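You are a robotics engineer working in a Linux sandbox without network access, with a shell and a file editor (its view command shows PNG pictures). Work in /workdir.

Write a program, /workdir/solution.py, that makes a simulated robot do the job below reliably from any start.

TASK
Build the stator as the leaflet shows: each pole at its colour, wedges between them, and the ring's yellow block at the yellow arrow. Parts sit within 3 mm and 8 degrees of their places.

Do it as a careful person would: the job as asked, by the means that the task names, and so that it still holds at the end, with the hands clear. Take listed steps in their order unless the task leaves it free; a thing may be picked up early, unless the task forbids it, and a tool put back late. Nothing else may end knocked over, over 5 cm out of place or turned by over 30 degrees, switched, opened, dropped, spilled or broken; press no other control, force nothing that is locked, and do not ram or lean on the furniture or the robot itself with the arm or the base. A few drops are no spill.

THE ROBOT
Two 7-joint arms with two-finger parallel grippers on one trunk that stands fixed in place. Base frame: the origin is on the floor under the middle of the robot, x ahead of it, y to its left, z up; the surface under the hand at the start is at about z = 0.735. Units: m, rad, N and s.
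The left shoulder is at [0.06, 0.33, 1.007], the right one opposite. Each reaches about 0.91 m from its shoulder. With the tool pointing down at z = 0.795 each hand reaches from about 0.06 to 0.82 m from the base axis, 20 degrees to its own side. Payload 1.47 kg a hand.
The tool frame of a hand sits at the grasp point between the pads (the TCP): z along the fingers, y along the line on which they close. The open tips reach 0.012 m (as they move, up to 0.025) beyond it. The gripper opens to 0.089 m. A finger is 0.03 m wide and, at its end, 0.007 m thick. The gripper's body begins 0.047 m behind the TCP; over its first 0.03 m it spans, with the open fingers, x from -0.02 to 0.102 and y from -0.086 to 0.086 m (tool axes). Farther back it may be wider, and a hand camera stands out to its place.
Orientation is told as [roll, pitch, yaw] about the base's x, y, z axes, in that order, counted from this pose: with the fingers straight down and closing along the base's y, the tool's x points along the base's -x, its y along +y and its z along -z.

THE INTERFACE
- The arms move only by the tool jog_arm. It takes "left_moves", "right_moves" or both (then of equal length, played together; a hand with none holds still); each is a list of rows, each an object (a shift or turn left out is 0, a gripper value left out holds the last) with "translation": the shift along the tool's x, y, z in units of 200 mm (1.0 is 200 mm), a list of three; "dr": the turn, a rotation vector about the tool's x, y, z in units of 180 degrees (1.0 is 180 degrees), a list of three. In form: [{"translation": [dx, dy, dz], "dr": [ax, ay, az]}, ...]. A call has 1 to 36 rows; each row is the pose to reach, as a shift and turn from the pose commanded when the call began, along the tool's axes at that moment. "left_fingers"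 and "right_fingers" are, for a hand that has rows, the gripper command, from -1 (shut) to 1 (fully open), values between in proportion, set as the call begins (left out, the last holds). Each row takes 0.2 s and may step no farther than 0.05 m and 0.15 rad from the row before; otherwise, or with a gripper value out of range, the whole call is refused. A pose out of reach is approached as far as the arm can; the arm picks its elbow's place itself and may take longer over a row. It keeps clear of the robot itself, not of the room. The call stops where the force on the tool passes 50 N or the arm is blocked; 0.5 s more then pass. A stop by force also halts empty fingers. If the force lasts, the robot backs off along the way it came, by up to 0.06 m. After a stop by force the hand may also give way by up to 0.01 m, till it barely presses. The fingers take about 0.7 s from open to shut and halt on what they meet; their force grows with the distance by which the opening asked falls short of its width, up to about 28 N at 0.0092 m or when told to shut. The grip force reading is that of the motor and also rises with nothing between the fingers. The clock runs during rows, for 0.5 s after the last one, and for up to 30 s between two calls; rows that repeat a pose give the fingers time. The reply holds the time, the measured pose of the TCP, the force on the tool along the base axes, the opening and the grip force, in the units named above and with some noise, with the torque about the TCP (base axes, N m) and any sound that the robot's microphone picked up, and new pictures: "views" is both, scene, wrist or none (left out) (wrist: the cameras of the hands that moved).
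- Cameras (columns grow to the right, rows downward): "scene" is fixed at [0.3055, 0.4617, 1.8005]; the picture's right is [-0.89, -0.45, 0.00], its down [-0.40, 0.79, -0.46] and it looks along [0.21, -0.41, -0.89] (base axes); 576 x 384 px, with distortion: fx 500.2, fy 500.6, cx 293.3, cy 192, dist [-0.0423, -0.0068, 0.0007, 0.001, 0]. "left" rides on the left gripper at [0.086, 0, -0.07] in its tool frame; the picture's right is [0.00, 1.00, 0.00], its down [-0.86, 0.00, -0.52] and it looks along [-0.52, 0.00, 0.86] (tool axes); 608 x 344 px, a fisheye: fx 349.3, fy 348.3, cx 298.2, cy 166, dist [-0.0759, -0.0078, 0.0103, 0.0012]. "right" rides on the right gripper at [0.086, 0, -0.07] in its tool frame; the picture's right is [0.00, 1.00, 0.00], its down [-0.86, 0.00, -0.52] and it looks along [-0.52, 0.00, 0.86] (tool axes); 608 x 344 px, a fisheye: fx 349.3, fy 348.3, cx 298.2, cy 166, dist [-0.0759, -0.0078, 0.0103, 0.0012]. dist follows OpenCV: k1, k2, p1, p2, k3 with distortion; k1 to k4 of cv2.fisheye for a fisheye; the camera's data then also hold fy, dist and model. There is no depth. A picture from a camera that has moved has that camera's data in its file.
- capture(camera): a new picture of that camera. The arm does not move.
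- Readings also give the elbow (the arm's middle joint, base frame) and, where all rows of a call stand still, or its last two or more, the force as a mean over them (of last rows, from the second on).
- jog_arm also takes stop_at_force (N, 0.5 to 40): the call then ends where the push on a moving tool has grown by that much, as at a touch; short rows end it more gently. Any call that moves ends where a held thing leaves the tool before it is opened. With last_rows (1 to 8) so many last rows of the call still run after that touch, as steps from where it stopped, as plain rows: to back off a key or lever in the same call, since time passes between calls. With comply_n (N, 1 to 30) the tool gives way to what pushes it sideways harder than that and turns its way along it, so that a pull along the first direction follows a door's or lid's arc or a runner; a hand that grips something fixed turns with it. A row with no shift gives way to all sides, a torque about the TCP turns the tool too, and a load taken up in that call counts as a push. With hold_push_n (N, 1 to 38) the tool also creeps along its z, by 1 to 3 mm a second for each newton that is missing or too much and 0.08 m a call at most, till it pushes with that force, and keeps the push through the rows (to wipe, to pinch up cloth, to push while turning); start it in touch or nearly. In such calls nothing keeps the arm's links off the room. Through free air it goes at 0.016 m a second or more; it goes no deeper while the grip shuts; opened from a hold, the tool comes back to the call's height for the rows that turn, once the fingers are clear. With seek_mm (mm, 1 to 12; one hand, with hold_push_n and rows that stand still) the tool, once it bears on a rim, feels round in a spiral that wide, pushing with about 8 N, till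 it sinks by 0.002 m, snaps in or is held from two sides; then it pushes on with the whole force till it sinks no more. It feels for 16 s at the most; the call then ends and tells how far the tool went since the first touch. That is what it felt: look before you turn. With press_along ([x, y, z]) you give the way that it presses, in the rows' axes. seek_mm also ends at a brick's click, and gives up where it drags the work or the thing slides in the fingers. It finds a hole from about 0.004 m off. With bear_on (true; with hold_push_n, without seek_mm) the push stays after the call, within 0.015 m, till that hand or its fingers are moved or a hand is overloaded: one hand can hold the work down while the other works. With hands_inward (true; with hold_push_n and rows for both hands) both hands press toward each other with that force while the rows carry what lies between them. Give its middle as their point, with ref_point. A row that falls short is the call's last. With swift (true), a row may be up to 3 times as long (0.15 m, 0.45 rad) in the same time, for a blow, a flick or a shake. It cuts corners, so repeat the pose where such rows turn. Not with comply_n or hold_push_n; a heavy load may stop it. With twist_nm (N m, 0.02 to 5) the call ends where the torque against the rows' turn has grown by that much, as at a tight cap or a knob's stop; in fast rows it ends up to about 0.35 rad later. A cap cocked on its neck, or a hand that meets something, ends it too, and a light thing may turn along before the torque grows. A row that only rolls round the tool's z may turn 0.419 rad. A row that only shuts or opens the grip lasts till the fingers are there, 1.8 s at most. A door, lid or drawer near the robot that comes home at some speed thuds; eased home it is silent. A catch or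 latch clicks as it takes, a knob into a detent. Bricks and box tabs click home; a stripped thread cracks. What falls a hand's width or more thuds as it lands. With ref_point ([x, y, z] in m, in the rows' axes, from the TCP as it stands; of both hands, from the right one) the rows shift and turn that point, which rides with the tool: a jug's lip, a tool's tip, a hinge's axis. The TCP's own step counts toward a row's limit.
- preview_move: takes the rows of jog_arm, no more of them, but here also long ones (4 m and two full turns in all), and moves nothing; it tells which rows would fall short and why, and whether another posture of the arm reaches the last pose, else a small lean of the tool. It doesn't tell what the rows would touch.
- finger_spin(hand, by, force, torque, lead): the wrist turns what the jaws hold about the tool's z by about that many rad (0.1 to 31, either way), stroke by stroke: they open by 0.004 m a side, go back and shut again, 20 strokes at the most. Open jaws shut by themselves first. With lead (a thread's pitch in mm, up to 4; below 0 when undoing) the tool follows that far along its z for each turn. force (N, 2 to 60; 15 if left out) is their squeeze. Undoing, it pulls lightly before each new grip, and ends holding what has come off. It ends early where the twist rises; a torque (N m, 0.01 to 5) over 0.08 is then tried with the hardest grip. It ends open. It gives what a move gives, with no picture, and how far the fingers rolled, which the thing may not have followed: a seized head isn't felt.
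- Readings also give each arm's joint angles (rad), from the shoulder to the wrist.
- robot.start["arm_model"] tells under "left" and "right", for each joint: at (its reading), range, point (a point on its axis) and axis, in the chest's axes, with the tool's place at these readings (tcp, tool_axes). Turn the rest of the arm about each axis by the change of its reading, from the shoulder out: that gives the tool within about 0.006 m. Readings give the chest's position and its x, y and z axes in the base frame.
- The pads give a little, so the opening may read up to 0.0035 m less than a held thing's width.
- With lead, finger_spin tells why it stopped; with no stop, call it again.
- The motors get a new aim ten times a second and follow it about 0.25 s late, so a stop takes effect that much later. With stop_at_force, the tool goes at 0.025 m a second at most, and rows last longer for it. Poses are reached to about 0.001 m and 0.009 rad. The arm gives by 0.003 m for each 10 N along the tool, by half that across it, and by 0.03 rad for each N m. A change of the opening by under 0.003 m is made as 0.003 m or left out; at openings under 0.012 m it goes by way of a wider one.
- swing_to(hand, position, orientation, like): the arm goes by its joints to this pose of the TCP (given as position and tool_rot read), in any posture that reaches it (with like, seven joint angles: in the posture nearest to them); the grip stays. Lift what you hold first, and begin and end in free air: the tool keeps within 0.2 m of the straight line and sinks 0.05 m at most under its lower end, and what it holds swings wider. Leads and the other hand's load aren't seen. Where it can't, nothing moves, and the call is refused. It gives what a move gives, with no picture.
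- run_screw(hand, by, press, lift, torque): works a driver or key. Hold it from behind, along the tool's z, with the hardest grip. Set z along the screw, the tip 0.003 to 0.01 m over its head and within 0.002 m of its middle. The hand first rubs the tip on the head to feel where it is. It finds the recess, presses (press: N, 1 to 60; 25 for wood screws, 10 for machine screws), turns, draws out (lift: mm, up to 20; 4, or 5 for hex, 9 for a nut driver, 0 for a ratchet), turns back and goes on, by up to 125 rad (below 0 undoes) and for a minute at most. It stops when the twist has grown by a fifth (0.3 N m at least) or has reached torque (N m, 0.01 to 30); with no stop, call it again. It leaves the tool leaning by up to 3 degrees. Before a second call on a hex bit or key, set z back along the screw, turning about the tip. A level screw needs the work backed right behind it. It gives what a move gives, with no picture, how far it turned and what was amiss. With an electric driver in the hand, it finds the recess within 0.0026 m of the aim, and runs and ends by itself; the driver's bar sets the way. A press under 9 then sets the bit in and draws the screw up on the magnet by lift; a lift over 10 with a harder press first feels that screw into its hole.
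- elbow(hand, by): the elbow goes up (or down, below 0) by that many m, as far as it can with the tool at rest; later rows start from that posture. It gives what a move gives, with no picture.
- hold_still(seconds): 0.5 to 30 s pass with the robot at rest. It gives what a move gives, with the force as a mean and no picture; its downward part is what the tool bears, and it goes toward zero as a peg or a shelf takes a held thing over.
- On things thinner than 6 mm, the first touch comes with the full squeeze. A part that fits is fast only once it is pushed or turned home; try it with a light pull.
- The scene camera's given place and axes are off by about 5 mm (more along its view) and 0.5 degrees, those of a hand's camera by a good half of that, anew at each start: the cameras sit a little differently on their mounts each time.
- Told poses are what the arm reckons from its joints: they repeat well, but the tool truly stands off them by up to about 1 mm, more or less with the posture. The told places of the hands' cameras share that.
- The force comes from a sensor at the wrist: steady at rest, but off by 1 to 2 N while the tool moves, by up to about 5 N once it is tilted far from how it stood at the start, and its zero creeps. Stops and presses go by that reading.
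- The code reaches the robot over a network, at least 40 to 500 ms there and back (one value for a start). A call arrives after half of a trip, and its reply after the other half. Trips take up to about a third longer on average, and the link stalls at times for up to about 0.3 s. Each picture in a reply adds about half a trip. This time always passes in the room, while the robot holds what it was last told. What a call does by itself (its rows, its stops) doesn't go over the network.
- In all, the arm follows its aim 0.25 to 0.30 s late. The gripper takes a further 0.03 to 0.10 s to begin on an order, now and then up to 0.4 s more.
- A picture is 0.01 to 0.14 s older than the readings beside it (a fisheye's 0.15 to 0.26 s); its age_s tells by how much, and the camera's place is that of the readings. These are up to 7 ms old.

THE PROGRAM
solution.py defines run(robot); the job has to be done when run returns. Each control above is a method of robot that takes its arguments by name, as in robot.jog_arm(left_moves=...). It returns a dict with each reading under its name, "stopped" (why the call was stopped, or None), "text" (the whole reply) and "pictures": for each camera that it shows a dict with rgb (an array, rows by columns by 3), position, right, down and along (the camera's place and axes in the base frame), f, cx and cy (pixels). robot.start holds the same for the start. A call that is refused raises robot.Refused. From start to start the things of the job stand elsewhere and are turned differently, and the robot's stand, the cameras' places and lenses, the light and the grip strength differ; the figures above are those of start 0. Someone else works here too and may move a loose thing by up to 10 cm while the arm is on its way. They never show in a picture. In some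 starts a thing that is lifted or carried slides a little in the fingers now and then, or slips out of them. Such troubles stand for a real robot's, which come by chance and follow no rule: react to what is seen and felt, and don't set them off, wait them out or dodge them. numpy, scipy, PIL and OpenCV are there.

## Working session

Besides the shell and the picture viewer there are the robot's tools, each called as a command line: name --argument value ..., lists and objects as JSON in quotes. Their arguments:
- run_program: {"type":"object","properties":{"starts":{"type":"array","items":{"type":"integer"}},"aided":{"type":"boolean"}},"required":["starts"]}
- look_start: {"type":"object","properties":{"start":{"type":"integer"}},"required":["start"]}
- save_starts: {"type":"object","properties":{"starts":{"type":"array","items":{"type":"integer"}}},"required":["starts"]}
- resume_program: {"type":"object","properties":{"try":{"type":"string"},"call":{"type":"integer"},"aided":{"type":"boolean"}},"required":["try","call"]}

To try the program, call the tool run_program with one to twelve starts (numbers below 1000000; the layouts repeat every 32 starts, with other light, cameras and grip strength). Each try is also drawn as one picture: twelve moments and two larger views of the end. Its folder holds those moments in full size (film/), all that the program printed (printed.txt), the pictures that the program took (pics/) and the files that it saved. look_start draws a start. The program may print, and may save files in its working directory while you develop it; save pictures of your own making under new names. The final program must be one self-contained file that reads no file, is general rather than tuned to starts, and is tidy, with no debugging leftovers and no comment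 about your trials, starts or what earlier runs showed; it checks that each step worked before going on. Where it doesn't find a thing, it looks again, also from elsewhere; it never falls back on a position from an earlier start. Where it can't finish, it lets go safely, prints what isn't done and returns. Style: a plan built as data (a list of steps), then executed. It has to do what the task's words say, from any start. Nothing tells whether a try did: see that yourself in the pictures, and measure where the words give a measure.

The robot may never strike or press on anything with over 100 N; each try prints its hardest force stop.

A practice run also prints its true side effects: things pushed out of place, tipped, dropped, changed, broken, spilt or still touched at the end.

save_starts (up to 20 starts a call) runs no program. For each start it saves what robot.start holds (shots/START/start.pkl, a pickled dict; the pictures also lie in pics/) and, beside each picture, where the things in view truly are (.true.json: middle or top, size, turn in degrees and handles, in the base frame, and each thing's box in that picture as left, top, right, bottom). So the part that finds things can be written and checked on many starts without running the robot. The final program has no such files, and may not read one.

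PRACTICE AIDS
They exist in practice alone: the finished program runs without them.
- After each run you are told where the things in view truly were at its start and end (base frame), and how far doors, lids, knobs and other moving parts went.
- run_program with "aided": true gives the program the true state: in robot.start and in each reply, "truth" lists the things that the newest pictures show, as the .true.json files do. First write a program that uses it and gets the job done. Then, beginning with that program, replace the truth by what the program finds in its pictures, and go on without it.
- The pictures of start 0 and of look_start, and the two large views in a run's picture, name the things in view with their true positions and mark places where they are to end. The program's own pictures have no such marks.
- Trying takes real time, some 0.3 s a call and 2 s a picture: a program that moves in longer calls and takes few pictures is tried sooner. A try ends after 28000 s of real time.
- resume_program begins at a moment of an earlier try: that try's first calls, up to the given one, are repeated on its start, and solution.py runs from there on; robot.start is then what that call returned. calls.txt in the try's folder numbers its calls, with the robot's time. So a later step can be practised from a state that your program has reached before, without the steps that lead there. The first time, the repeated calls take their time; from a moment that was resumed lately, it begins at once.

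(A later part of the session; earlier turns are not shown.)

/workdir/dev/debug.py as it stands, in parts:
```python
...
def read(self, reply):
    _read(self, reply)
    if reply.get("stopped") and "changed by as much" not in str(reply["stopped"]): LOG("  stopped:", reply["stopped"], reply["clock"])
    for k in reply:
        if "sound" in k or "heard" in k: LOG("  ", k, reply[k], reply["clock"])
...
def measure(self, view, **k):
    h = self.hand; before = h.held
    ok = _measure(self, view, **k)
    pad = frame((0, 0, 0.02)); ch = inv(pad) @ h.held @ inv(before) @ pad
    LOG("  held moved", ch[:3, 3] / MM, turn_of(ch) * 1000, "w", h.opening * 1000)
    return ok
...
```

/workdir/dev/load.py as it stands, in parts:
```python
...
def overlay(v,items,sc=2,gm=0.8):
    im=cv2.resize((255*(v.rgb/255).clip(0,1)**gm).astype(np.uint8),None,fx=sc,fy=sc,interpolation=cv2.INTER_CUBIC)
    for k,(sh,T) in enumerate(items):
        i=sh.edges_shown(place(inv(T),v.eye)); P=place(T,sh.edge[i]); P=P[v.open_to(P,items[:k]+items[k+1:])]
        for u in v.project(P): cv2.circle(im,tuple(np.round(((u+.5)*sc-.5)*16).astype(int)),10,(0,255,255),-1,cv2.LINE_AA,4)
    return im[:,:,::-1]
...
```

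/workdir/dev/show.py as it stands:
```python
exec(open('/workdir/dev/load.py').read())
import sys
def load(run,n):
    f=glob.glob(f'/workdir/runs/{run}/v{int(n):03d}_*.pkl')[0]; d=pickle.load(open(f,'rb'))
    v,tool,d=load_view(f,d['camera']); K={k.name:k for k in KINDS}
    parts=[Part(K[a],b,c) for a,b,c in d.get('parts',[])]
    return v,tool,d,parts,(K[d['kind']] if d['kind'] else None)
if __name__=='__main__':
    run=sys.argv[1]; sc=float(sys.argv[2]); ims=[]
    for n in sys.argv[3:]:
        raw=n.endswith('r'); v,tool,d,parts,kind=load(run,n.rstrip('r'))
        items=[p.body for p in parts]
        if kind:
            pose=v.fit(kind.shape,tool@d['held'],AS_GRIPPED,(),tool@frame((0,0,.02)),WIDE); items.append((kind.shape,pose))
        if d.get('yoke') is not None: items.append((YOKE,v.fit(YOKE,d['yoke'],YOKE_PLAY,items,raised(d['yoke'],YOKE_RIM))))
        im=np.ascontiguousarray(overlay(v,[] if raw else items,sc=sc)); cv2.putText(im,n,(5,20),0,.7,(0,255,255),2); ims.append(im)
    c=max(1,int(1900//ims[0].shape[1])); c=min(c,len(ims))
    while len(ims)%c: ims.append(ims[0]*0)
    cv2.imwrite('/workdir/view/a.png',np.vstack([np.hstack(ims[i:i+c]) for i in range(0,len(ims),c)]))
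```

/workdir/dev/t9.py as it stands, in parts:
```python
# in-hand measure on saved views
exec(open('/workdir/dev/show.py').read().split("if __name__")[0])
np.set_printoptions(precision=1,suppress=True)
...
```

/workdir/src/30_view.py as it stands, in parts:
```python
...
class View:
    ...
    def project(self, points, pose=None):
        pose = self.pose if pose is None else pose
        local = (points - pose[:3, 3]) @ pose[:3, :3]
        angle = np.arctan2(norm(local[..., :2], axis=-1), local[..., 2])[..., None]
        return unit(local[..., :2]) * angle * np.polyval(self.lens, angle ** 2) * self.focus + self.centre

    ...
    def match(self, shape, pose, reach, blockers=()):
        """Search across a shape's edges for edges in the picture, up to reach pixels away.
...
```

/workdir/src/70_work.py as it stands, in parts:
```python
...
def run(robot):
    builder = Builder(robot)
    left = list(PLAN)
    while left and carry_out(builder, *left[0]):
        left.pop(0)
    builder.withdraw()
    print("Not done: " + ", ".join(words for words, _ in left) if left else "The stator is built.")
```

run_program --starts '[4,5,6,7,8,9,16,23]'

```text
start 4: the program ran to its end; ended at 821 s after 393 calls; force stops 0; side effects: none; picture: runs/012_start4/film.png
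truly, at the start (base frame, m): red wound pole middle [0.568, 0.115, 0.784], turned -90.0 degrees; green slot wedge middle [0.537, -0.2, 0.78], turned -90.0 degrees; white wound pole middle [0.657, 0.192, 0.784], turned 0.0 degrees; green slot wedge middle [0.537, -0.262, 0.78], turned -90.0 degrees; blue wound pole middle [0.565, 0.19, 0.784], turned 90.0 degrees; green slot wedge middle [0.537, -0.324, 0.78], turned -90.0 degrees; red wound pole middle [0.748, 0.115, 0.784], turned -90.0 degrees; green slot wedge middle [0.602, -0.2, 0.78], turned -90.0 degrees; white wound pole middle [0.738, 0.2, 0.784], turned 75.0 degrees; green slot wedge middle [0.602, -0.262, 0.78], turned -90.0 degrees; blue wound pole middle [0.675, 0.117, 0.784], turned 162.0 degrees; green slot wedge middle [0.602, -0.324, 0.78], turned -90.0 degrees; connection ring middle [0.722, -0.265, 0.767], turned -90.0 degrees; stator yoke middle [0.652, -0.05, 0.775], turned -90.0 degrees; stator kit board middle [0.652, -0.05, 0.757], turned -90.0 degrees
truly, at the end (base frame, m): red wound pole middle [0.567, 0.313, 0.763], turned 13.0 degrees; green slot wedge middle [0.537, -0.2, 0.78], turned -90.0 degrees; white wound pole middle [0.657, 0.192, 0.784], turned 0.0 degrees; green slot wedge middle [0.537, -0.262, 0.78], turned -90.0 degrees; blue wound pole middle [0.565, 0.19, 0.784], turned 90.0 degrees; green slot wedge middle [0.537, -0.324, 0.78], turned -90.0 degrees; red wound pole middle [0.694, -0.026, 0.796], turned -60.0 degrees; green slot wedge middle [0.602, -0.2, 0.78], turned -90.0 degrees; white wound pole middle [0.738, 0.2, 0.784], turned 75.0 degrees; green slot wedge middle [0.602, -0.262, 0.78], turned -90.0 degrees; blue wound pole middle [0.675, 0.117, 0.784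], turned 162.0 degrees; green slot wedge middle [0.602, -0.324, 0.78], turned -90.0 degrees; connection ring middle [0.722, -0.265, 0.767], turned -90.0 degrees
seat red pole 1: the red pole slipped out of the fingers
seat red pole 2: the red pole isn't where it was thought to be
seat red pole 2: the red pole slipped out of the fingers
seat red pole 2: there is no room for the fingers at the red pole
seat red pole 2: there is no room for the fingers at the red pole
seat red pole 2: the red pole keeps being set down elsewhere
seat red pole 2: there is no room for the fingers at the red pole
seat red pole 2: the red pole keeps being set down elsewhere
seat red pole 2: the red pole slipped out of the fingers
Not done: seat red pole 2, seat white pole 1, seat white pole 2, seat blue pole 1, seat blue pole 2, seat wedge 1, seat wedge 2, seat wedge 3, seat wedge 4, seat wedge 5, seat wedge 6, seat ring 1

start 5: the program ran to its end; ended at 455 s after 245 calls; force stops 0; side effects: none; picture: runs/012_start5/film.png
truly, at the start (base frame, m): red wound pole middle [0.518, 0.065, 0.784], turned -90.0 degrees; green slot wedge middle [0.487, -0.25, 0.78], turned -90.0 degrees; white wound pole middle [0.607, 0.142, 0.784], turned 0.0 degrees; green slot wedge middle [0.487, -0.312, 0.78], turned -90.0 degrees; blue wound pole middle [0.529, 0.147, 0.784], turned 117.0 degrees; green slot wedge middle [0.487, -0.374, 0.78], turned -90.0 degrees; red wound pole middle [0.694, 0.075, 0.784], turned -100.0 degrees; green slot wedge middle [0.552, -0.25, 0.78], turned -90.0 degrees; white wound pole middle [0.697, 0.142, 0.784], turned 0.0 degrees; green slot wedge middle [0.552, -0.312, 0.78], turned -90.0 degrees; blue wound pole middle [0.605, 0.065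, 0.784], turned 90.0 degrees; green slot wedge middle [0.552, -0.374, 0.78], turned -90.0 degrees; connection ring middle [0.672, -0.315, 0.767], turned -90.0 degrees; stator yoke middle [0.602, -0.1, 0.775], turned -90.0 degrees; stator kit board middle [0.602, -0.1, 0.757], turned -90.0 degrees
truly, at the end (base frame, m): red wound pole middle [0.56, -0.124, 0.796], turned 120.0 degrees; green slot wedge middle [0.614, -0.086, 0.791], turned 165.0 degrees; white wound pole middle [0.602, -0.148, 0.796], turned -180.0 degrees; green slot wedge middle [0.553, -0.1, 0.792], turned 90.0 degrees; blue wound pole middle [0.56, -0.076, 0.796], turned 60.0 degrees; green slot wedge middle [0.652, -0.099, 0.792], turned -90.0 degrees; red wound pole middle [0.644, -0.076, 0.796], turned -60.0 degrees; green slot wedge middle [0.626, -0.142, 0.792], turned -150.0 degrees; white wound pole middle [0.602, -0.051, 0.796], turned 1.0 degrees; green slot wedge middle [0.578, -0.057, 0.792], turned 30.0 degrees; blue wound pole middle [0.644, -0.124, 0.796], turned -120.0 degrees; green slot wedge middle [0.577, -0.142, 0.792], turned 150.0 degrees; connection ring middle [0.672, -0.315, 0.767], turned -90.0 degrees
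seat white pole 2: the white pole slipped out of the fingers
seat wedge 1: the wedge slipped out of the fingers
seat wedge 3: the wedge slipped out of the fingers
seat wedge 6: the wedge slipped out of the fingers
seat wedge 6: no wedge is to be seen and reached
seat wedge 6: the wedge isn't where it was thought to be
seat wedge 6: no wedge is to be seen and reached
seat wedge 6: no wedge is to be seen and reached
seat wedge 6: no wedge is to be seen and reached
seat wedge 6: no wedge is to be seen and reached
seat wedge 6: no wedge is to be seen and reached
Not done: seat wedge 6, seat ring 1

start 6: the program ran to its end; ended at 970 s after 347 calls; force stops 0; side effects: none; picture: runs/012_start6/film.png
truly, at the start (base frame, m): red wound pole middle [0.618, 0.065, 0.784], turned -90.0 degrees; green slot wedge middle [0.587, -0.25, 0.78], turned -90.0 degrees; white wound pole middle [0.707, 0.142, 0.784], turned 0.0 degrees; green slot wedge middle [0.587, -0.312, 0.78], turned -90.0 degrees; blue wound pole middle [0.626, 0.122, 0.784], turned -168.0 degrees; green slot wedge middle [0.587, -0.374, 0.78], turned -90.0 degrees; red wound pole middle [0.808, 0.052, 0.784], turned 137.0 degrees; green slot wedge middle [0.652, -0.25, 0.78], turned -90.0 degrees; white wound pole middle [0.797, 0.142, 0.784], turned 0.0 degrees; green slot wedge middle [0.652, -0.312, 0.78], turned -90.0 degrees; blue wound pole middle [0.723, 0.061, 0.784], turned -167.0 degrees; green slot wedge middle [0.652, -0.374, 0.78], turned -90.0 degrees; connection ring middle [0.772, -0.315, 0.767], turned -90.0 degrees; stator yoke middle [0.702, -0.1, 0.775], turned -90.0 degrees; stator kit board middle [0.702, -0.1, 0.757], turned -90.0 degrees
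truly, at the end (base frame, m): red wound pole middle [0.744, -0.075, 0.796], turned -60.0 degrees; green slot wedge middle [0.587, -0.25, 0.78], turned -90.0 degrees; white wound pole middle [0.702, -0.148, 0.796], turned -180.0 degrees; green slot wedge middle [0.587, -0.312, 0.78], turned -90.0 degrees; blue wound pole middle [0.744, -0.124, 0.796], turned -120.0 degrees; green slot wedge middle [0.587, -0.374, 0.78], turned -90.0 degrees; red wound pole middle [0.661, -0.124, 0.796], turned 120.0 degrees; green slot wedge middle [0.652, -0.25, 0.78], turned -90.0 degrees; white wound pole middle [0.702, -0.051, 0.796], turned -1.0 degrees; green slot wedge middle [0.652, -0.312, 0.78], turned -90.0 degrees; blue wound pole middle [0.655, -0.054, 0.841], turned 61.0 degrees; green slot wedge middle [0.652, -0.374, 0.78], turned -90.0 degrees; connection ring middle [0.772, -0.315, 0.767], turned -90.0 degrees
seat red pole 1: the red pole slipped out of the fingers
seat red pole 2: the red pole slipped out of the fingers
seat red pole 2: there is no room for the fingers at the red pole
seat red pole 2: there is no room for the fingers at the red pole
seat white pole 2: the white pole slipped out of the fingers
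seat blue pole 1: the blue pole slipped out of the fingers
seat blue pole 2: there is no room for the fingers at the blue pole
seat blue pole 2: the blue pole slipped out of the fingers
seat blue pole 2: the blue pole isn't where it was thought to be
seat blue pole 2: no blue pole is to be seen and reached
seat blue pole 2: the blue pole isn't where it was thought to be
seat blue pole 2: the blue pole isn't where it was thought to be
seat blue pole 2: the blue pole isn't where it was thought to be
seat blue pole 2: the blue pole isn't where it was thought to be
Not done: seat blue pole 2, seat wedge 1, seat wedge 2, seat wedge 3, seat wedge 4, seat wedge 5, seat wedge 6, seat ring 1

start 7: the program ran to its end; ended at 1167 s after 513 calls; force stops 0; side effects: none; picture: runs/012_start7/film.png
truly, at the start (base frame, m): red wound pole middle [0.568, 0.265, 0.784], turned -90.0 degrees; green slot wedge middle [0.537, -0.05, 0.78], turned -90.0 degrees; white wound pole middle [0.657, 0.342, 0.784], turned 0.0 degrees; green slot wedge middle [0.537, -0.112, 0.78], turned -90.0 degrees; blue wound pole middle [0.565, 0.34, 0.784], turned 90.0 degrees; green slot wedge middle [0.537, -0.174, 0.78], turned -90.0 degrees; red wound pole middle [0.748, 0.265, 0.784], turned -90.0 degrees; green slot wedge middle [0.602, -0.05, 0.78], turned -90.0 degrees; white wound pole middle [0.76, 0.339, 0.784], turned 27.0 degrees; green slot wedge middle [0.602, -0.112, 0.78], turned -90.0 degrees; blue wound pole middle [0.675, 0.25, 0.784], turned -164.0 degrees; green slot wedge middle [0.602, -0.174, 0.78], turned -90.0 degrees; connection ring middle [0.722, -0.115, 0.767], turned -90.0 degrees; stator yoke middle [0.652, 0.1, 0.775], turned -90.0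 degrees; stator kit board middle [0.652, 0.1, 0.757], turned -90.0 degrees
truly, at the end (base frame, m): red wound pole middle [0.61, 0.076, 0.796], turned 120.0 degrees; green slot wedge middle [0.602, 0.1, 0.792], turned 90.0 degrees; white wound pole middle [0.652, 0.052, 0.796], turned -179.0 degrees; green slot wedge middle [0.677, 0.143, 0.792], turned -30.0 degrees; blue wound pole middle [0.694, 0.076, 0.796], turned -120.0 degrees; green slot wedge middle [0.627, 0.143, 0.792], turned 30.0 degrees; red wound pole middle [0.693, 0.124, 0.796], turned -60.0 degrees; green slot wedge middle [0.701, 0.1, 0.792], turned -90.0 degrees; white wound pole middle [0.652, 0.149, 0.796], turned 0.0 degrees; green slot wedge middle [0.627, 0.057, 0.792], turned -30.0 degrees; blue wound pole middle [0.61, 0.124, 0.796], turned 60.0 degrees; green slot wedge middle [0.677, 0.058, 0.792], turned -150.0 degrees; connection ring middle [0.652, 0.1, 0.835], turned -90.0 degrees
seat red pole 2: the red pole slipped out of the fingers
seat red pole 2: the red pole isn't where it was thought to be
seat red pole 2: the red pole slipped out of the fingers
seat red pole 2: the red pole isn't where it was thought to be
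seat red pole 2: the red pole slipped out of the fingers
seat red pole 2: the red pole slipped out of the fingers
seat white pole 2: the white pole slipped out of the fingers
seat blue pole 1: the blue pole slipped out of the fingers
seat blue pole 1: no blue pole is to be seen and reached
seat blue pole 2: no blue pole is to be seen and reached
seat blue pole 2: the blue pole slipped out of the fingers
seat wedge 1: the wedge slipped out of the fingers
seat wedge 2: the wedge slipped out of the fingers
seat wedge 3: the wedge slipped out of the fingers
seat wedge 3: the wedge isn't in its seat
seat wedge 5: the wedge slipped out of the fingers
seat wedge 5: the wedge slipped out of the fingers
seat wedge 6: the wedge isn't where it was thought to be
The stator is built.

start 8: the program ran to its end; ended at 104 s after 47 calls; force stops 0; side effects: none; picture: runs/012_start8/film.png
truly, at the start (base frame, m): red wound pole middle [0.534, 0.178, 0.784], turned -5.0 degrees; green slot wedge middle [0.487, -0.15, 0.78], turned -90.0 degrees; white wound pole middle [0.607, 0.242, 0.784], turned 0.0 degrees; green slot wedge middle [0.487, -0.212, 0.78], turned -90.0 degrees; blue wound pole middle [0.515, 0.24, 0.784], turned 90.0 degrees; green slot wedge middle [0.487, -0.274, 0.78], turned -90.0 degrees; red wound pole middle [0.698, 0.165, 0.784], turned -90.0 degrees; green slot wedge middle [0.552, -0.15, 0.78], turned -90.0 degrees; white wound pole middle [0.681, 0.224, 0.784], turned 46.0 degrees; green slot wedge middle [0.552, -0.212, 0.78], turned -90.0 degrees; blue wound pole middle [0.605, 0.165, 0.784], turned 90.0 degrees; green slot wedge middle [0.552, -0.274, 0.78], turned -90.0 degrees; connection ring middle [0.672,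 -0.215, 0.767], turned -90.0 degrees; stator yoke middle [0.602, 0.0, 0.775], turned -90.0 degrees; stator kit board middle [0.602, 0.0, 0.757], turned -90.0 degrees
truly, at the end (base frame, m): red wound pole middle [0.637, 0.021, 0.775], turned -136.0 degrees; green slot wedge middle [0.487, -0.15, 0.78], turned -90.0 degrees; white wound pole middle [0.607, 0.242, 0.784], turned 0.0 degrees; green slot wedge middle [0.487, -0.212, 0.78], turned -90.0 degrees; blue wound pole middle [0.515, 0.24, 0.784], turned 90.0 degrees; green slot wedge middle [0.487, -0.274, 0.78], turned -90.0 degrees; red wound pole middle [0.698, 0.165, 0.784], turned -90.0 degrees; green slot wedge middle [0.552, -0.15, 0.78], turned -90.0 degrees; white wound pole middle [0.681, 0.224, 0.784], turned 46.0 degrees; green slot wedge middle [0.552, -0.212, 0.78], turned -90.0 degrees; blue wound pole middle [0.605, 0.165, 0.784], turned 90.0 degrees; green slot wedge middle [0.552, -0.274, 0.78], turned -90.0 degrees; connection ring middle [0.672, -0.215, 0.767], turned -90.0 degrees
seat red pole 1: the red pole slipped out of the fingers
seat red pole 1: no red pole is to be seen and reached
seat red pole 1: no red pole is to be seen and reached
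seat red pole 1: no red pole is to be seen and reached
seat red pole 1: no red pole is to be seen and reached
seat red pole 1: no red pole is to be seen and reached
seat red pole 1: no red pole is to be seen and reached
seat red pole 1: no red pole is to be seen and reached
Not done: seat red pole 1, seat red pole 2, seat white pole 1, seat white pole 2, seat blue pole 1, seat blue pole 2, seat wedge 1, seat wedge 2, seat wedge 3, seat wedge 4, seat wedge 5, seat wedge 6, seat ring 1

start 9: the program ran to its end; ended at 640 s after 170 calls; force stops 0; side effects: none; picture: runs/012_start9/film.png
truly, at the start (base frame, m): red wound pole middle [0.578, 0.255, 0.784], turned 65.0 degrees; green slot wedge middle [0.537, -0.05, 0.78], turned -90.0 degrees; white wound pole middle [0.657, 0.342, 0.784], turned 0.0 degrees; green slot wedge middle [0.537, -0.112, 0.78], turned -90.0 degrees; blue wound pole middle [0.565, 0.34, 0.784], turned 90.0 degrees; green slot wedge middle [0.537, -0.174, 0.78], turned -90.0 degrees; red wound pole middle [0.748, 0.265, 0.784], turned -90.0 degrees; green slot wedge middle [0.602, -0.05, 0.78], turned -90.0 degrees; white wound pole middle [0.747, 0.342, 0.784], turned 0.0 degrees; green slot wedge middle [0.602, -0.112, 0.78], turned -90.0 degrees; blue wound pole middle [0.655, 0.265, 0.784], turned 90.0 degrees; green slot wedge middle [0.602, -0.174, 0.78], turned -90.0 degrees; connection ring middle [0.722, -0.115, 0.767], turned -90.0 degrees; stator yoke middle [0.652, 0.1, 0.775], turned -90.0 degrees; stator kit board middle [0.652, 0.1, 0.757], turned -90.0 degrees
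truly, at the end (base frame, m): red wound pole middle [0.599, 0.141, 0.841], turned 97.0 degrees; green slot wedge middle [0.537, -0.05, 0.78], turned -90.0 degrees; white wound pole middle [0.657, 0.342, 0.784], turned 0.0 degrees; green slot wedge middle [0.537, -0.112, 0.78], turned -90.0 degrees; blue wound pole middle [0.565, 0.34, 0.784], turned 90.0 degrees; green slot wedge middle [0.537, -0.174, 0.78], turned -90.0 degrees; red wound pole middle [0.694, 0.124, 0.796], turned -60.0 degrees; green slot wedge middle [0.602, -0.05, 0.78], turned -90.0 degrees; white wound pole middle [0.747, 0.342, 0.784], turned 0.0 degrees; green slot wedge middle [0.602, -0.112, 0.78], turned -90.0 degrees; blue wound pole middle [0.655, 0.265, 0.784], turned 90.0 degrees; green slot wedge middle [0.602, -0.174, 0.78], turned -90.0 degrees; connection ring middle [0.722, -0.115, 0.767], turned -90.0 degrees
seat red pole 1: the red pole slipped out of the fingers
seat red pole 2: no red pole is to be seen and reached
seat red pole 2: the red pole isn't where it was thought to be
seat red pole 2: no red pole is to be seen and reached
seat red pole 2: the red pole isn't where it was thought to be
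seat red pole 2: no red pole is to be seen and reached
seat red pole 2: the red pole isn't where it was thought to be
seat red pole 2: no red pole is to be seen and reached
seat red pole 2: no red pole is to be seen and reached
Not done: seat red pole 2, seat white pole 1, seat white pole 2, seat blue pole 1, seat blue pole 2, seat wedge 1, seat wedge 2, seat wedge 3, seat wedge 4, seat wedge 5, seat wedge 6, seat ring 1

start 16: the program ran to its end; ended at 865 s after 423 calls; force stops 0; side effects: none; picture: runs/012_start16/film.png
truly, at the start (base frame, m): red wound pole middle [0.618, 0.115, 0.784], turned -90.0 degrees; green slot wedge middle [0.587, -0.2, 0.78], turned -90.0 degrees; white wound pole middle [0.707, 0.192, 0.784], turned 0.0 degrees; green slot wedge middle [0.587, -0.262, 0.78], turned -90.0 degrees; blue wound pole middle [0.615, 0.19, 0.784], turned 90.0 degrees; green slot wedge middle [0.587, -0.324, 0.78], turned -90.0 degrees; red wound pole middle [0.798, 0.115, 0.784], turned -90.0 degrees; green slot wedge middle [0.652, -0.2, 0.78], turned -90.0 degrees; white wound pole middle [0.782, 0.199, 0.784], turned -179.0 degrees; green slot wedge middle [0.652, -0.262, 0.78], turned -90.0 degrees; blue wound pole middle [0.705, 0.115, 0.784], turned 90.0 degrees; green slot wedge middle [0.652, -0.324, 0.78], turned -90.0 degrees; connection ring middle [0.772, -0.265, 0.767], turned -90.0 degrees
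truly, at the end (base frame, m): red wound pole middle [0.66, -0.074, 0.796], turned 120.0 degrees; green slot wedge middle [0.726, -0.007, 0.792], turned -31.0 degrees; white wound pole middle [0.702, -0.002, 0.796], turned 0.0 degrees; green slot wedge middle [0.677, -0.007, 0.792], turned 30.0 degrees; blue wound pole middle [0.743, -0.074, 0.796], turned -120.0 degrees; green slot wedge middle [0.727, -0.092, 0.792], turned -150.0 degrees; red wound pole middle [0.744, -0.025, 0.796], turned -60.0 degrees; green slot wedge middle [0.752, -0.05, 0.792], turned -90.0 degrees; white wound pole middle [0.702, -0.098, 0.796], turned -180.0 degrees; green slot wedge middle [0.652, -0.05, 0.792], turned 90.0 degrees; blue wound pole middle [0.66, -0.026, 0.796], turned 60.0 degrees; green slot wedge middle [0.677, -0.093, 0.792], turned 150.0 degrees; connection ring middle [0.702, -0.05, 0.835], turned -90.0 degrees
seat red pole 2: the red pole hasn't gone home
seat white pole 1: the white pole slipped out of the fingers
seat blue pole 1: the blue pole slipped out of the fingers
seat blue pole 2: the blue pole slipped out of the fingers
seat blue pole 2: the blue pole slipped out of the fingers
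seat wedge 1: the wedge slipped out of the fingers
seat wedge 2: the wedge slipped out of the fingers
seat wedge 6: the wedge isn't where it was thought to be
seat wedge 6: the wedge slipped out of the fingers
seat ring 1: the ring slipped out of the fingers
The stator is built.

start 23: the program ran to its end; ended at 696 s after 180 calls; force stops 0; side effects: none; picture: runs/012_start23/film.png
truly, at the start (base frame, m): red wound pole middle [0.568, 0.065, 0.784], turned -90.0 degrees; green slot wedge middle [0.537, -0.25, 0.78], turned -90.0 degrees; white wound pole middle [0.674, 0.134, 0.784], turned -73.0 degrees; green slot wedge middle [0.537, -0.312, 0.78], turned -90.0 degrees; blue wound pole middle [0.565, 0.14, 0.784], turned 90.0 degrees; green slot wedge middle [0.537, -0.374, 0.78], turned -90.0 degrees; red wound pole middle [0.748, 0.065, 0.784], turned -90.0 degrees; green slot wedge middle [0.602, -0.25, 0.78], turned -90.0 degrees; white wound pole middle [0.747, 0.142, 0.784], turned 0.0 degrees; green slot wedge middle [0.602, -0.312, 0.78], turned -90.0 degrees; blue wound pole middle [0.655, 0.065, 0.784], turned 90.0 degrees; green slot wedge middle [0.602, -0.374, 0.78], turned -90.0 degrees; connection ring middle [0.722, -0.315, 0.767], turned -90.0 degrees; stator yoke middle [0.652, -0.1, 0.775], turned -90.0 degrees; stator kit board middle [0.652, -0.1, 0.757], turned -90.0 degrees
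truly, at the end (base frame, m): red wound pole middle [0.595, -0.071, 0.841], turned 158.0 degrees; green slot wedge middle [0.537, -0.25, 0.78], turned -90.0 degrees; white wound pole middle [0.674, 0.134, 0.784], turned -73.0 degrees; green slot wedge middle [0.537, -0.312, 0.78], turned -90.0 degrees; blue wound pole middle [0.565, 0.14, 0.784], turned 90.0 degrees; green slot wedge middle [0.537, -0.374, 0.78], turned -90.0 degrees; red wound pole middle [0.748, 0.065, 0.784], turned -90.0 degrees; green slot wedge middle [0.602, -0.25, 0.78], turned -90.0 degrees; white wound pole middle [0.747, 0.142, 0.784], turned 0.0 degrees; green slot wedge middle [0.602, -0.312, 0.78], turned -90.0 degrees; blue wound pole middle [0.655, 0.065, 0.784], turned 90.0 degrees; green slot wedge middle [0.602, -0.374, 0.78], turned -90.0 degrees; connection ring middle [0.722, -0.315, 0.767], turned -90.0 degrees
seat red pole 1: the red pole slipped out of the fingers
seat red pole 1: the fingers missed the red pole
seat red pole 1: the red pole isn't where it was thought to be
seat red pole 1: the fingers missed the red pole
seat red pole 1: the fingers missed the red pole
seat red pole 1: the red pole isn't where it was thought to be
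seat red pole 1: the red pole isn't where it was thought to be
seat red pole 1: the red pole isn't where it was thought to be
Not done: seat red pole 1, seat red pole 2, seat white pole 1, seat white pole 2, seat blue pole 1, seat blue pole 2, seat wedge 1, seat wedge 2, seat wedge 3, seat wedge 4, seat wedge 5, seat wedge 6, seat ring 1
```

```bash
cd /workdir && cat > dev/lg.sh <<'E'
#!/bin/bash
# lg.sh run : compact log
python3 - "$@" <<'P'
import sys,re
out='';skip=('held moved','heard')
for l in open(f'/workdir/runs/{sys.argv[1]}/log.txt'):
    l=l.rstrip()
    if any(k in l for k in skip) and len(sys.argv)<3: continue
    m=re.match(r'  \[v(\d+)\]',l)
    if m: out+=f' v{int(m[1])}'; continue
    l=re.sub(r'\s+',' ',l).strip().replace('[ ','[').replace(' ]',']')
    l=re.sub(r'spare .*','',l); l=re.sub(r'stopped: stopped in row (\d+) .*left the tool.*',r'SLIP(row \1)',l)
    if l.startswith('gripped'): l=re.sub(r' \[.*','',l)
    if l.startswith('down'): l=re.sub(r'\] \[.*?\] F','] F',l)
    if l.startswith('check'): l=re.sub(r'\] \[.*?\]',']',l)
    out+=('\n' if l[:2] in('==','!!') else ' | ')+l[:200]
print(out)
P
E
chmod +x dev/lg.sh; dev/lg.sh 012_start4 | cut -c1-330
```

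```text
 v1 v2 v3 v4 v5 | stock 1 lost [] new 6 missing ['wedge', 'ring'] 1.97 v6 v7 v8 v9 | stock 1 lost [] new [('wedge', [538, -261, 780], 0), ('wedge', [538, -323, 780], 0), ('wedge', [538, -199, 780], 0), ('wedge', [603, -323, 780], 0), ('wedge', [603, -199, 780], 0), ('wedge', [602, -26
== red pole left 1 0.7 lean 9.98 [567.9 115.3 784.8] tilt 0.06 gripcost 0.23 -> [610.6 -73.6 759.9] 0 v10 | sight 0.79 | gripped 14.1 14.0 | FORCED DROP at row 20 of 21
!! seat red pole 1: the red pole slipped out of the fingers [615.5 -72.7 925.] 74.7 v11 | stock 2 lost [] new [('red pole', [681, -53, 778], 84)] missing [] 3.03
== red pole left None 23.0 lean 30.0 [680.6 -52.9 778.2] tilt 83.85 gripcost 3.47 -> [542.5 328.3 764.9] 90 v12 | sight 0.48 | gripped 31.2 31.95 v13 | in hand 0.29 | set down [0.1 0.5 1.5] [0. -0.5 0.2]
== red pole left 0 1.0 lean 30.15 [748.3 115. 784.6] tilt 0.15 gripcost 0.27 -> [695.2 -24.6 760.] 0 v14 | sight 0.61 | gripped 17.9 18.0 v15 | in hand 0.69 | down [0. 0. 0.1] F [0.4 -0.9 0.1] True  v16 | check [0.5 -0.1 -0.1] 0.68
== red pole left None 18.3 lean 0.12 [542.6 291.3 765.9] tilt 90.02 gripcost 1.0 -> [542.5 328.3 764.9] 90 v17 | sight 0.33 | stock 2 lost ['red pole'] new [('red pole', [543, 284, 764], 90)] missing [] 1.48
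!! seat red pole 2: the red pole isn't where it was thought to be [505.5 295.1 922.] 165.0 v18 | stock 2 lost [] new [] missing [] 0.14
== red pole right None 16.4 lean 30.0 [542.2 283.9 764.6] tilt 90.03 gripcost 4.47 -> [542.1 290.8 748.1] 0 v19 | sight 0.73 | gripped 31.2 31.9 | SLIP(row 4)
!! seat red pole 2: the red pole slipped out of the fingers [542. 252.3 871.7] 193.2 v20 | stock 2 lost [] new [('red pole', [543, 288, 764], 90)] missing [] 3.29
== red pole right None 16.4 lean 30.0 [543. 287.7 764.4] tilt 89.99 gripcost 4.47 -> [542.1 290.8 748.1] 0 v21 | sight 0.74
!! seat red pole 2: there is no room for the fingers at the red pole [522.6 257.3 922.] 215.7 v22 | stock 2 lost [] new [] missing [] 0.14
== red pole left None 18.3 lean 2.99 [543.3 288. 764.7] tilt 92.81 gripcost 1.0 -> [542.5 328.3 764.9] 90 v23 | sight 0.75 | gripped 31.7 31.9 v24 | in hand 0.64 | set down [-0.6 0.3 -0.9] [0.3 -0.3 -1.9]
== red pole left None 18.3 lean 1.9 [542.1 290.5 764.6] tilt 88.34 gripcost 1.0 -> [542.5 328.3 764.9] 90 v25 | sight 0.76 | gripped 31.7 31.9 v26 | in hand 0.52 | set down [-0.3 0.5 -0.4] [0.3 -0.6 -2.1]
== red pole left None 18.3 lean 0.29 [542. 291. 764.] tilt 89.71 gripcost 1.0 -> [542.5 328.3 764.9] 90 v27 | sight 0.77 | gripped 31.2 31.9 v28 | in hand 0.69 | set down [0.4 0.2 -0.6] [0.7 -0.4 -1.9]
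== red pole right None 16.4 lean 30.0 [543. 290.5 765.] tilt 87.81 gripcost 4.47 -> [542.1 290.8 748.1] 0 v29 | sight 0.75
!! seat red pole 2: there is no room for the fingers at the red pole [522. 259.8 911.4] 327.4 v30 | stock 2 lost [] new [] missing [] 0.11
== red pole left None 18.3 lean 2.62 [542.6 290. 764.8] tilt 92.38 gripcost 1.0 -> [542.5 328.3 764.9] 90 v31 | sight 0.73 | gripped 31.7 31.9 v32 | in hand 0.65 | set down [-0.4 -0.1 -0.3] [0.4 -0.7 -2.3]
== red pole left None 18.3 lean 1.56 [541.9 290.4 765.] tilt 88.58 gripcost 1.0 -> [542.5 328.3 764.9] 90 v33 | sight 0.69 | gripped 31.2 31.9 v34 | in hand 0.72 | set down [0. 0.5 -0.9] [0.4 -0.5 -2.1]
== red pole left None 18.3 lean 1.82 [542.6 291.6 763.8] tilt 91.79 gripcost 1.0 -> [542.5 328.3 764.9] 90 v35 | sight 0.75 | gripped 31.2 31.9 v36 | in hand 0.72 | set down [-0.1 -0. -0.4] [0.4 -0.5 -2.3]
== red pole left None 18.3 lean 0.14 [542.4 290.6 763.9] tilt 90.14 gripcost 1.0 -> [542.5 328.3 764.9] 90 v37 | sight 0.72 | gripped 31.2 31.9 v38 | in hand 0.69 | set down [-0.4 0.6 -1.] [0.3 -0.3 -2.5]
== red pole left None 18.3 lean 0.58 [542.1 291.3 763.4] tilt 90.57 gripcost 1.0 -> [542.5 328.3 764.9] 90 v39 | sight 0.74 | gripped 31.7 31.9 v40 | in hand 0.66 | set down [-0.1 0.3 -0.5] [0.4 -0.6 -2.7]
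== red pole left None 18.3 lean 0.06 [542.5 291. 763.9] tilt 90.06 gripcost 1.0 -> [542.5 328.3 764.9] 90 v41 | sight 0.67 | gripped 31.7 31.9 v42 | in hand 0.67 | set down [-0.2 -0. -0.5] [0.2 -0.4 -2.5]
!! seat red pole 2: the red pole keeps being set down elsewhere [542.5 296. 868.3] 524.9 v43 | stock 2 lost [] new [] missing [] 0.4
== red pole left None 18.3 lean 0.31 [542.5 290.2 764.] tilt 90.27 gripcost 1.0 -> [542.5 328.3 764.9] 90 v44 | sight 0.72 | gripped 31.2 31.9 v45 | in hand 0.64 | set down [-0.2 0.1 -0.3] [0.3 -0.3 -2.5]
== red pole left None 18.3 lean 0.27 [542.2 291.1 764.1] tilt 89.75 gripcost 1.0 -> [542.5 328.3 764.9] 90 v46 | sight 0.68 | gripped 31.7 31.9 v47 | in hand 0.52 | set down [-0.2 0.4 -0.3] [0.4 -0.4 -2.7]
== red pole left None 18.3 lean 0.29 [542.4 291.3 764.1] tilt 89.72 gripcost 1.0 -> [542.5 328.3 764.9] 90 v48 | sight 0.75
!! seat red pole 2: there is no room for the fingers at the red pole [505.1 295.1 921.3] 598.4 v49 | stock 2 lost [] new [] missing [] 0.11
== red pole left None 18.3 lean 1.58 [542.3 291. 764.6] tilt 91.18 gripcost 1.0 -> [542.5 328.3 764.9] 90 v50 | sight 0.67 | gripped 31.2 31.9 v51 | in hand 0.68 | set down [-0.2 0.7 -0.4] [0.5 -0.1 -2.9]
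== red pole left None 18.3 lean 0.62 [542.1 291.7 764.3] tilt 89.39 gripcost 1.0 -> [542.5 328.3 764.9] 90 v52 | sight 0.67 | gripped 31.2 31.9 v53 | in hand 0.69 | set down [-0.5 0.8 -0.9] [0.6 -0.2 -2.8]
== red pole left None 18.3 lean 1.34 [542. 291.9 763.6] tilt 91.34 gripcost 1.0 -> [542.5 328.3 764.9] 90 v54 | sight 0.72 | gripped 31.7 31.9 v55 | in hand 0.63 | set down [0.1 0.4 -0.] [0.3 -0.3 -2.8]
== red pole left None 18.3 lean 0.3 [542.6 291.5 764.5] tilt 89.82 gripcost 1.0 -> [542.5 328.3 764.9] 90 v56 | sight 0.73 | gripped 31.2 31.9 v57 | in hand 0.7 | set down [-0.1 -0.4 -0.9] [0.5 -0.3 -2.8]
== red pole left None 18.3 lean 0.65 [542.3 290.5 763.7] tilt 90.64 gripcost 1.0 -> [542.5 328.3 764.9] 90 v58 | sight 0.7 | gripped 31.7 31.9 v59 | in hand 0.71 | set down [-0.1 0.3 -0.6] [0.2 -0.3 -2.6]
== red pole left None 18.3 lean 0.29 [542.3 291. 763.8] tilt 90.21 gripcost 1.0 -> [542.5 328.3 764.9] 90 v60 | sight 0.7 | gripped 31.7 31.9 v61 | in hand 0.73 | set down [0.2 0.4 -0.9] [0.3 -0.2 -2.6]
!! seat red pole 2: the red pole keeps being set down elsewhere [542. 295.8 867.9] 788.7 v62 | stock 2 lost [] new [] missing [] 0.17
== red pole left None 18.3 lean 0.87 [543.4 291.4 763.6] tilt 90.87 gripcost 1.0 -> [542.5 328.3 764.9] 90 v63 | sight 0.7 | gripped 31.7 31.9 | SLIP(row 4)
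!! seat red pole 2: the red pole slipped out of the fingers [542.7 296.3 869.4] 812.8
```

```bash
cd /workdir && for s in 8 9 23; do echo "#### $s"; dev/lg.sh 012_start$s | tail -n +2 | cut -c1-420 | head -9; done; echo; echo "#### 5";  dev/lg.sh 012_start5 | grep -B1 -A1 '!!' | cut -c1-330 | head -24
```

```text
#### 8
== red pole left 1 0.1 lean 0.02 [534.4 177.7 785.1] tilt 0.02 gripcost 0.0 -> [559.8 -23.9 759.3] 0 v10 | sight 0.77 | gripped 18.1 18.0 | FORCED DROP at row 13 of 17
!! seat red pole 1: the red pole slipped out of the fingers [564.1 -21.4 923.7] 70.2 v11 | stock 2 lost [] new [('red pole', [638, 20, 773], 90)] missing [] 1.94
!! seat red pole 1: no red pole is to be seen and reached [532.4 0.4 946.4] 76.2 v12 | stock 2 lost [] new [] missing [] 0.29
!! seat red pole 1: no red pole is to be seen and reached [501.6 22.1 946.8] 80.8 v13 | stock 2 lost [] new [] missing [] 0.24
!! seat red pole 1: no red pole is to be seen and reached [470.3 44. 946.4] 83.8 v14 | stock 2 lost [] new [] missing [] 0.21
!! seat red pole 1: no red pole is to be seen and reached [439. 65.2 946.2] 87.4 v15 | stock 2 lost [] new [] missing [] 0.17
!! seat red pole 1: no red pole is to be seen and reached [407.8 87.2 946.7] 92.0 v16 | stock 2 lost [] new [] missing [] 0.25
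!! seat red pole 1: no red pole is to be seen and reached [376.2 108.4 946.2] 96.9 v17 | stock 2 lost [] new [] missing [] 0.22
!! seat red pole 1: no red pole is to be seen and reached [344.7 130.1 947.] 99.8
#### 9
== red pole left 1 0.1 lean 0.05 [578.4 254.8 785.1] tilt 0.05 gripcost 0.0 -> [609.7 75.8 759.5] 0 v7 | sight 0.69 | gripped 18.0 18.0 | FORCED DROP at row 5 of 8
!! seat red pole 1: the red pole slipped out of the fingers [613.6 78.1 924.] 49.2 v8 | stock 2 lost [] new [] missing ['red pole'] 21.01 v9 | stock 1 lost [] new [] missing ['red pole'] 2.97 v10 | stock 1 lost [] new [] missing ['red pole'] 0.26 v11 | stock 2 lost [] new [] missing ['red pole'] 14.05 v12 | stock 2 lost [] new [] missing ['red pole'] 11.46 v13 v14 v15 v16 | stock 2 lost [] new [] missing ['red pole']
== red pole left 0 0.3 lean 10.15 [748.4 265.3 785.] tilt 0.15 gripcost 0.03 -> [693.9 124.9 758.9] 0 v23 | sight 0.74 | stock 1 lost [] new [] missing ['red pole'] 0.15 | gripped 18.0 18.0 v24 | in hand 0.79 | down [0.1 -0.2 -0.2] F [-1. 1. 1.7] False  v25 | check [0.2 -0.1 0.7] 0.63
!! seat red pole 2: no red pole is to be seen and reached [691.9 123. 870.7] 193.8 v26 | stock 2 lost [] new [('red pole', [612, 145, 845], 45)] missing [] 17.06
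== red pole left None 6.7 lean 45.0 [612.4 144.6 844.9] tilt 45.0 gripcost 0.0 -> [541.3 439.9 747.1] 0 v27 | sight 0.35 | stock 2 lost ['red pole'] new [] missing ['red pole'] 24.32
!! seat red pole 2: the red pole isn't where it was thought to be [578.4 155.1 950.5] 214.0 v28 | stock 2 lost [] new [] missing ['red pole'] 44.5 v29 | stock 1 lost [] new [('red pole', [617, 80, 774], 91)] missing [] 4.38
!! seat red pole 2: no red pole is to be seen and reached [585.7 292.2 974.8] 273.9 v30 | stock 2 lost ['red pole'] new [('red pole', [603, 104, 794], 0)] missing [] 16.3
== red pole left None 6.8 lean 0.01 [603. 103.9 794.4] tilt 0.01 gripcost 0.0 -> [541.3 439.9 747.1] 0 v31 | sight 0.07 | stock 1 lost ['red pole'] new [('red pole', [550, 176, 761], 91)] missing [] 3.94
!! seat red pole 2: the red pole isn't where it was thought to be [607.1 103.7 906.] 302.9 v32 | stock 2 lost ['red pole'] new [] missing ['red pole'] 10.11 v33 | stock 1 lost [] new [] missing ['red pole'] 1.55 v34 | stock 1 lost [] new [] missing ['red pole'] 0.21 v35 | stock 2 lost [] new [] missing ['red pole'] 12.12 v36 | stock 2 lost [] new [] missing ['red pole'] 8.7 v37 | stock 2 lost [] new [] missing ['red 
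#### 23
== red pole right 1 0.6 lean 0.07 [568.4 64.8 785.1] tilt 0.07 gripcost 0.2 -> [610. -124.1 759.8] 0 v10 | sight 0.78 | gripped 14.0 14.0 | FORCED DROP at row 15 of 21
!! seat red pole 1: the red pole slipped out of the fingers [609.4 -103.9 923.9] 71.1 v11 | stock 2 lost [] new [] missing ['red pole'] 12.84 v12 | stock 1 lost [] new [] missing ['red pole'] 0.52 v13 | stock 1 lost [] new [] missing ['red pole'] 1.94 v14 | stock 2 lost [] new [] missing ['red pole'] 13.08 v15 | stock 2 lost [] new [] missing ['red pole'] 4.35 v16 | stock 2 lost [] new [] missing ['red pole'] 0.15 v1
== red pole left None 6.8 lean 5.14 [593.1 -65. 856.] tilt 5.14 gripcost 0.0 -> [542.1 240.2 748.] 0 v20 | sight 0.43 | gripped 4.1 18.0
!! seat red pole 1: the fingers missed the red pole [593.1 -58.9 896.9] 169.1 v21 | stock 2 lost ['red pole'] new [] missing ['red pole'] 42.27 v22 | stock 1 lost [] new [] missing ['red pole'] 3.21 v23 | stock 1 lost [] new [] missing ['red pole'] 4.64 v24 | stock 2 lost [] new [] missing ['red pole'] 22.86 v25 | stock 2 lost [] new [] missing ['red pole'] 5.24 v26 | stock 2 lost [] new [] missing ['red pole'] 0.16 
== red pole left None 6.8 lean 3.58 [588.6 -62.6 857.6] tilt 3.58 gripcost 0.0 -> [542.1 240.2 748.] 0 v30 | sight 0.3 | stock 1 lost ['red pole'] new [] missing ['red pole'] 1.48
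!! seat red pole 1: the red pole isn't where it was thought to be [588.2 -55.4 968.2] 291.7 v31 | stock 2 lost [] new [] missing ['red pole'] 19.81 v32 | stock 1 lost [] new [] missing ['red pole'] 1.53 v33 | stock 1 lost [] new [] missing ['red pole'] 2.47 v34 | stock 2 lost [] new [] missing ['red pole'] 13.26 v35 | stock 2 lost [] new [] missing ['red pole'] 5.61 v36 | stock 2 lost [] new [] missing ['red pole'] 0
== red pole left None 6.8 lean 5.12 [591.2 -63.8 856.4] tilt 5.12 gripcost 0.0 -> [542.1 240.2 748.] 0 v40 | sight 0.45 | gripped 4.1 18.0
!! seat red pole 1: the fingers missed the red pole [590.2 -58. 897.] 403.6 v41 | stock 2 lost ['red pole'] new [] missing ['red pole'] 8.86 v42 | stock 1 lost [] new [] missing ['red pole'] 1.99 v43 | stock 1 lost [] new [] missing ['red pole'] 2.79 v44 | stock 2 lost [] new [] missing ['red pole'] 11.85 v45 | stock 2 lost [] new [] missing ['red pole'] 7.57 v46 | stock 2 lost [] new [] missing ['red pole'] 9.62 v47
== red pole left None 6.8 lean 5.79 [590.8 -63.3 855.9] tilt 5.79 gripcost 0.0 -> [542.1 240.2 748.] 0 v50 | sight 0.4 | gripped 4.1 18.0

#### 5
== white pole left 0 0.3 lean 10.09 [695.9 141.9 784.7] tilt 0.09 gripcost 0.03 -> [601.6 -51.1 758.7] 0 v20 | sight 0.72 | gripped 18.0 18.0 | FORCED DROP at row 3 of 8
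!! seat white pole 2: the white pole slipped out of the fingers [614.3 -34.4 925.6] 148.2 v21 | stock 2 lost [] new [('white pole', [663, 69, 784], 0)] missing [] 0.77
== white pole left 0 0.3 lean 9.96 [662.5 68.7 784.3] tilt 0.06 gripcost 0.03 -> [601.6 -51.1 758.7] 0 v22 | sight 0.73 | gripped 18.0 18.0 v23 | in hand 0.82 | down [0.2 -0.1 -0.4] F [0.7 1.2 1.6] False  v24 | check [-0.6 -0.5 1.5] 0.74
--
== wedge right 4 0.1 lean 0.05 [551.5 -373.5 779.1] tilt 0.05 gripcost 0.0 -> [577. -142.6 774.8] 0 v31 | sight 0.72 | gripped 16.0 15.6 | FORCED DROP at row 18 of 17
!! seat wedge 1: the wedge slipped out of the fingers [576.8 -142.8 919.9] 260.5 v32 | stock 2 lost [] new [('wedge', [577, -140, 791], 5)] missing [] 0.41 v33 | check [0.1 -0. 0.9] 0.6
== wedge right 2 0.1 lean 0.09 [550.4 -312.4 779.1] tilt 0.09 gripcost 0.0 -> [577. -57.3 774.7] 0 v34 | sight 0.73 | gripped 15.6 15.6 v35 | in hand 0.69 | down [-0.3 -0.1 16.] F [-0.4 -0.2 -0.1] False  v36 | check [-0.2 -0.1 0.2] 0.69
== wedge right 3 0.1 lean 0.11 [486.1 -373.9 779.1] tilt 0.11 gripcost 0.0 -> [552.4 -100. 774.8] 0 v37 | sight 0.77 | gripped 15.6 15.6 | FORCED DROP at row 1 of 25
!! seat wedge 3: the wedge slipped out of the fingers [499.5 -318.8 920.2] 314.7 v38 | stock 2 lost [] new [('wedge', [489, -358, 778], 2)] missing [] 0.3
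== wedge right 3 0.1 lean 0.05 [486.5 -311.9 779.1] tilt 0.05 gripcost 0.0 -> [552.4 -100. 774.8] 0 v39 | sight 0.76 | gripped 16.0 15.6 v40 | in hand 0.71 | down [0.3 0.2 16.2] F [-0.1 0.3 0.4] False  v41 | check [0. -0.3 1.1] 0.67
--
== wedge right 1 0.4 lean 20.03 [485.9 -250.2 779.2] tilt 0.1 gripcost 0.12 -> [626.3 -57.2 774.7] 0 v48 | sight 0.77 | gripped 16.0 15.6 | FORCED DROP at row 5 of 8
!! seat wedge 6: the wedge slipped out of the fingers [625.9 -57.1 922.3] 410.3 v49 | stock 2 lost [] new [('wedge', [612, -85, 789], 22)] missing [] 3.49
!! seat wedge 6: no wedge is to be seen and reached [593.5 -72.4 939.] 415.4 v50 | stock 2 lost ['wedge'] new [('wedge', [609, -85, 822], 24)] missing [] 3.87
== wedge left None 6.8 lean 27.67 [609.3 -84.9 822.] tilt 24.44 gripcost 0.03 -> [535.5 197.5 746.6] 0 v51 | sight 0.55 | stock 2 lost ['wedge'] new [('wedge', [612, -86, 822], 24)] missing [] 3.57
!! seat wedge 6: the wedge isn't where it was thought to be [578.5 -60.7 941.5] 433.3 v52 | stock 2 lost ['wedge'] new [('wedge', [618, -76, 765], 90)] missing [] 3.57
!! seat wedge 6: no wedge is to be seen and reached [547.4 -36.5 936.9] 438.6 v53 | stock 2 lost [] new [] missing [] 0.01
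!! seat wedge 6: no wedge is to be seen and reached [516.3 -12.4 936.8] 444.8 v54 | stock 2 lost [] new [] missing [] 0.03
!! seat wedge 6: no wedge is to be seen and reached [485.1 11.1 937.1] 446.8 v55 | stock 2 lost [] new [] missing [] 0.02
!! seat wedge 6: no wedge is to be seen and reached [454.3 35.1 937.1] 449.7 v56 | stock 2 lost [] new [] missing [] 0.01
!! seat wedge 6: no wedge is to be seen and reached [423.2 58.3 936.9] 451.8
```

```bash
cd /workdir && cat > dev/zz.py <<'E'
# zz.py size run:n ... : zoom on the yoke (or x,y mm), raw; with 'o' suffix overlay of the next view's stock
exec(open('/workdir/dev/show.py').read().split("if __name__")[0])
size=int(sys.argv[1]); ims=[]
for a in sys.argv[2:]:
    run,n,*xy=a.split(':'); run=glob.glob(f'/workdir/runs/{run.split("_")[0]}_start{run.split("_")[1]}')[0].split('/')[-1]
    v,tool,d,parts,kind=load(run,n.rstrip('o')); items=[]
    if n.endswith('o'): items=[p.body for p in load(run,int(n[:-1])+1)[3] if p.seat is None]
    c=np.array([*map(float,xy[0].split(',')),790])/1000 if xy else d['yoke'][:3,3]+(0,0,.05)
    u=v.project(c); r=(0.06 if xy else 0.1)*350/norm(c-v.eye); sc=3
    im=np.ascontiguousarray(overlay(v,items,sc=sc)); M=np.array([[size/(2*r*sc),0,0],[0,size/(2*r*sc),0]]); M[:,2]=size/2-M[0,0]*u*sc
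    im=cv2.warpAffine(im,M,(size,size),flags=cv2.INTER_AREA); cv2.putText(im,a,(5,20),0,.6,(0,255,255),2); ims.append(im)
c=min(len(ims),1920//size)
while len(ims)%c: ims.append(ims[0]*0)
cv2.imwrite('/workdir/view/a.png',np.vstack([np.hstack(ims[i:i+c]) for i in range(0,len(ims),c)]))
E
dev/lg.sh 012_start6 | tail -12 | cut -c1-200; python3 dev/zz.py 470 012_8:11 012_9:8 012_9:11 012_9:27 012_23:11 012_23:20 012_5:49o 012_5:51o
```

```text
!! seat blue pole 2: the blue pole slipped out of the fingers [663.4 -77.4 927.2] 667.5 v55 | stock 2 lost [] new [] missing ['blue pole'] 22.41 v56 | stock 1 lost [] new [('blue pole', [638, -46, 775
== blue pole right None 27.7 lean 0.0 [638.3 -46. 774.6] tilt 81.77 gripcost 6.2 -> [624.4 131.6 763.4] 90 v57 | sight 0.21 | stock 2 lost ['blue pole'] new [] missing ['blue pole'] 26.86
!! seat blue pole 2: the blue pole isn't where it was thought to be [602.3 -65.4 911.7] 718.4 v58 | stock 2 lost [] new [('blue pole', [653, -36, 774], 87)] missing [] 23.61
!! seat blue pole 2: no blue pole is to be seen and reached [566.3 -84.4 940.6] 748.5 v59 | stock 2 lost ['blue pole'] new [('blue pole', [650, -36, 775], 81)] missing [] 15.98
== blue pole left None 30.3 lean 0.0 [650. -36.4 774.6] tilt 80.56 gripcost 7.2 -> [591.8 160.3 763.5] 90 v60 | sight 0.29 | stock 2 lost ['blue pole'] new [] missing ['blue pole'] 25.03
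!! seat blue pole 2: the blue pole isn't where it was thought to be [616.8 -15. 911.7] 795.8 v61 | stock 2 lost [] new [('blue pole', [674, -82, 840], 118)] missing [] 20.63
== blue pole left None 16.8 lean 27.67 [674.4 -81.8 840.4] tilt 117.66 gripcost 1.0 -> [610.6 230.3 763.5] 90 v62 | sight 0.22 | stock 2 lost ['blue pole'] new [] missing ['blue pole'] 20.03
!! seat blue pole 2: the blue pole isn't where it was thought to be [641.9 -59.5 944.3] 847.5 v63 | stock 2 lost [] new [] missing ['blue pole'] 20.54 v64 | stock 1 lost [] new [('blue pole', [660, -8
== blue pole right None 6.8 lean 10.0 [660.1 -89.2 794.9] tilt 0.01 gripcost 0.23 -> [592.3 112.6 747.5] 0 v65 | sight 0.03 | stock 1 lost ['blue pole'] new [] missing ['blue pole'] 5.89
!! seat blue pole 2: the blue pole isn't where it was thought to be [656.7 -86.3 908.2] 906.5 v66 | stock 2 lost [] new [] missing ['blue pole'] 20.58 v67 | stock 1 lost [] new [] missing ['blue pole'
== blue pole right None 6.4 lean 11.01 [657.8 -73.7 858.] tilt 2.05 gripcost 0.03 -> [591.6 112.6 747.5] 0 v69 | sight 0.1 | stock 1 lost ['blue pole'] new [] missing ['blue pole'] 1.82
!! seat blue pole 2: the blue pole isn't where it was thought to be [662. -78.8 969.7] 963.2
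```

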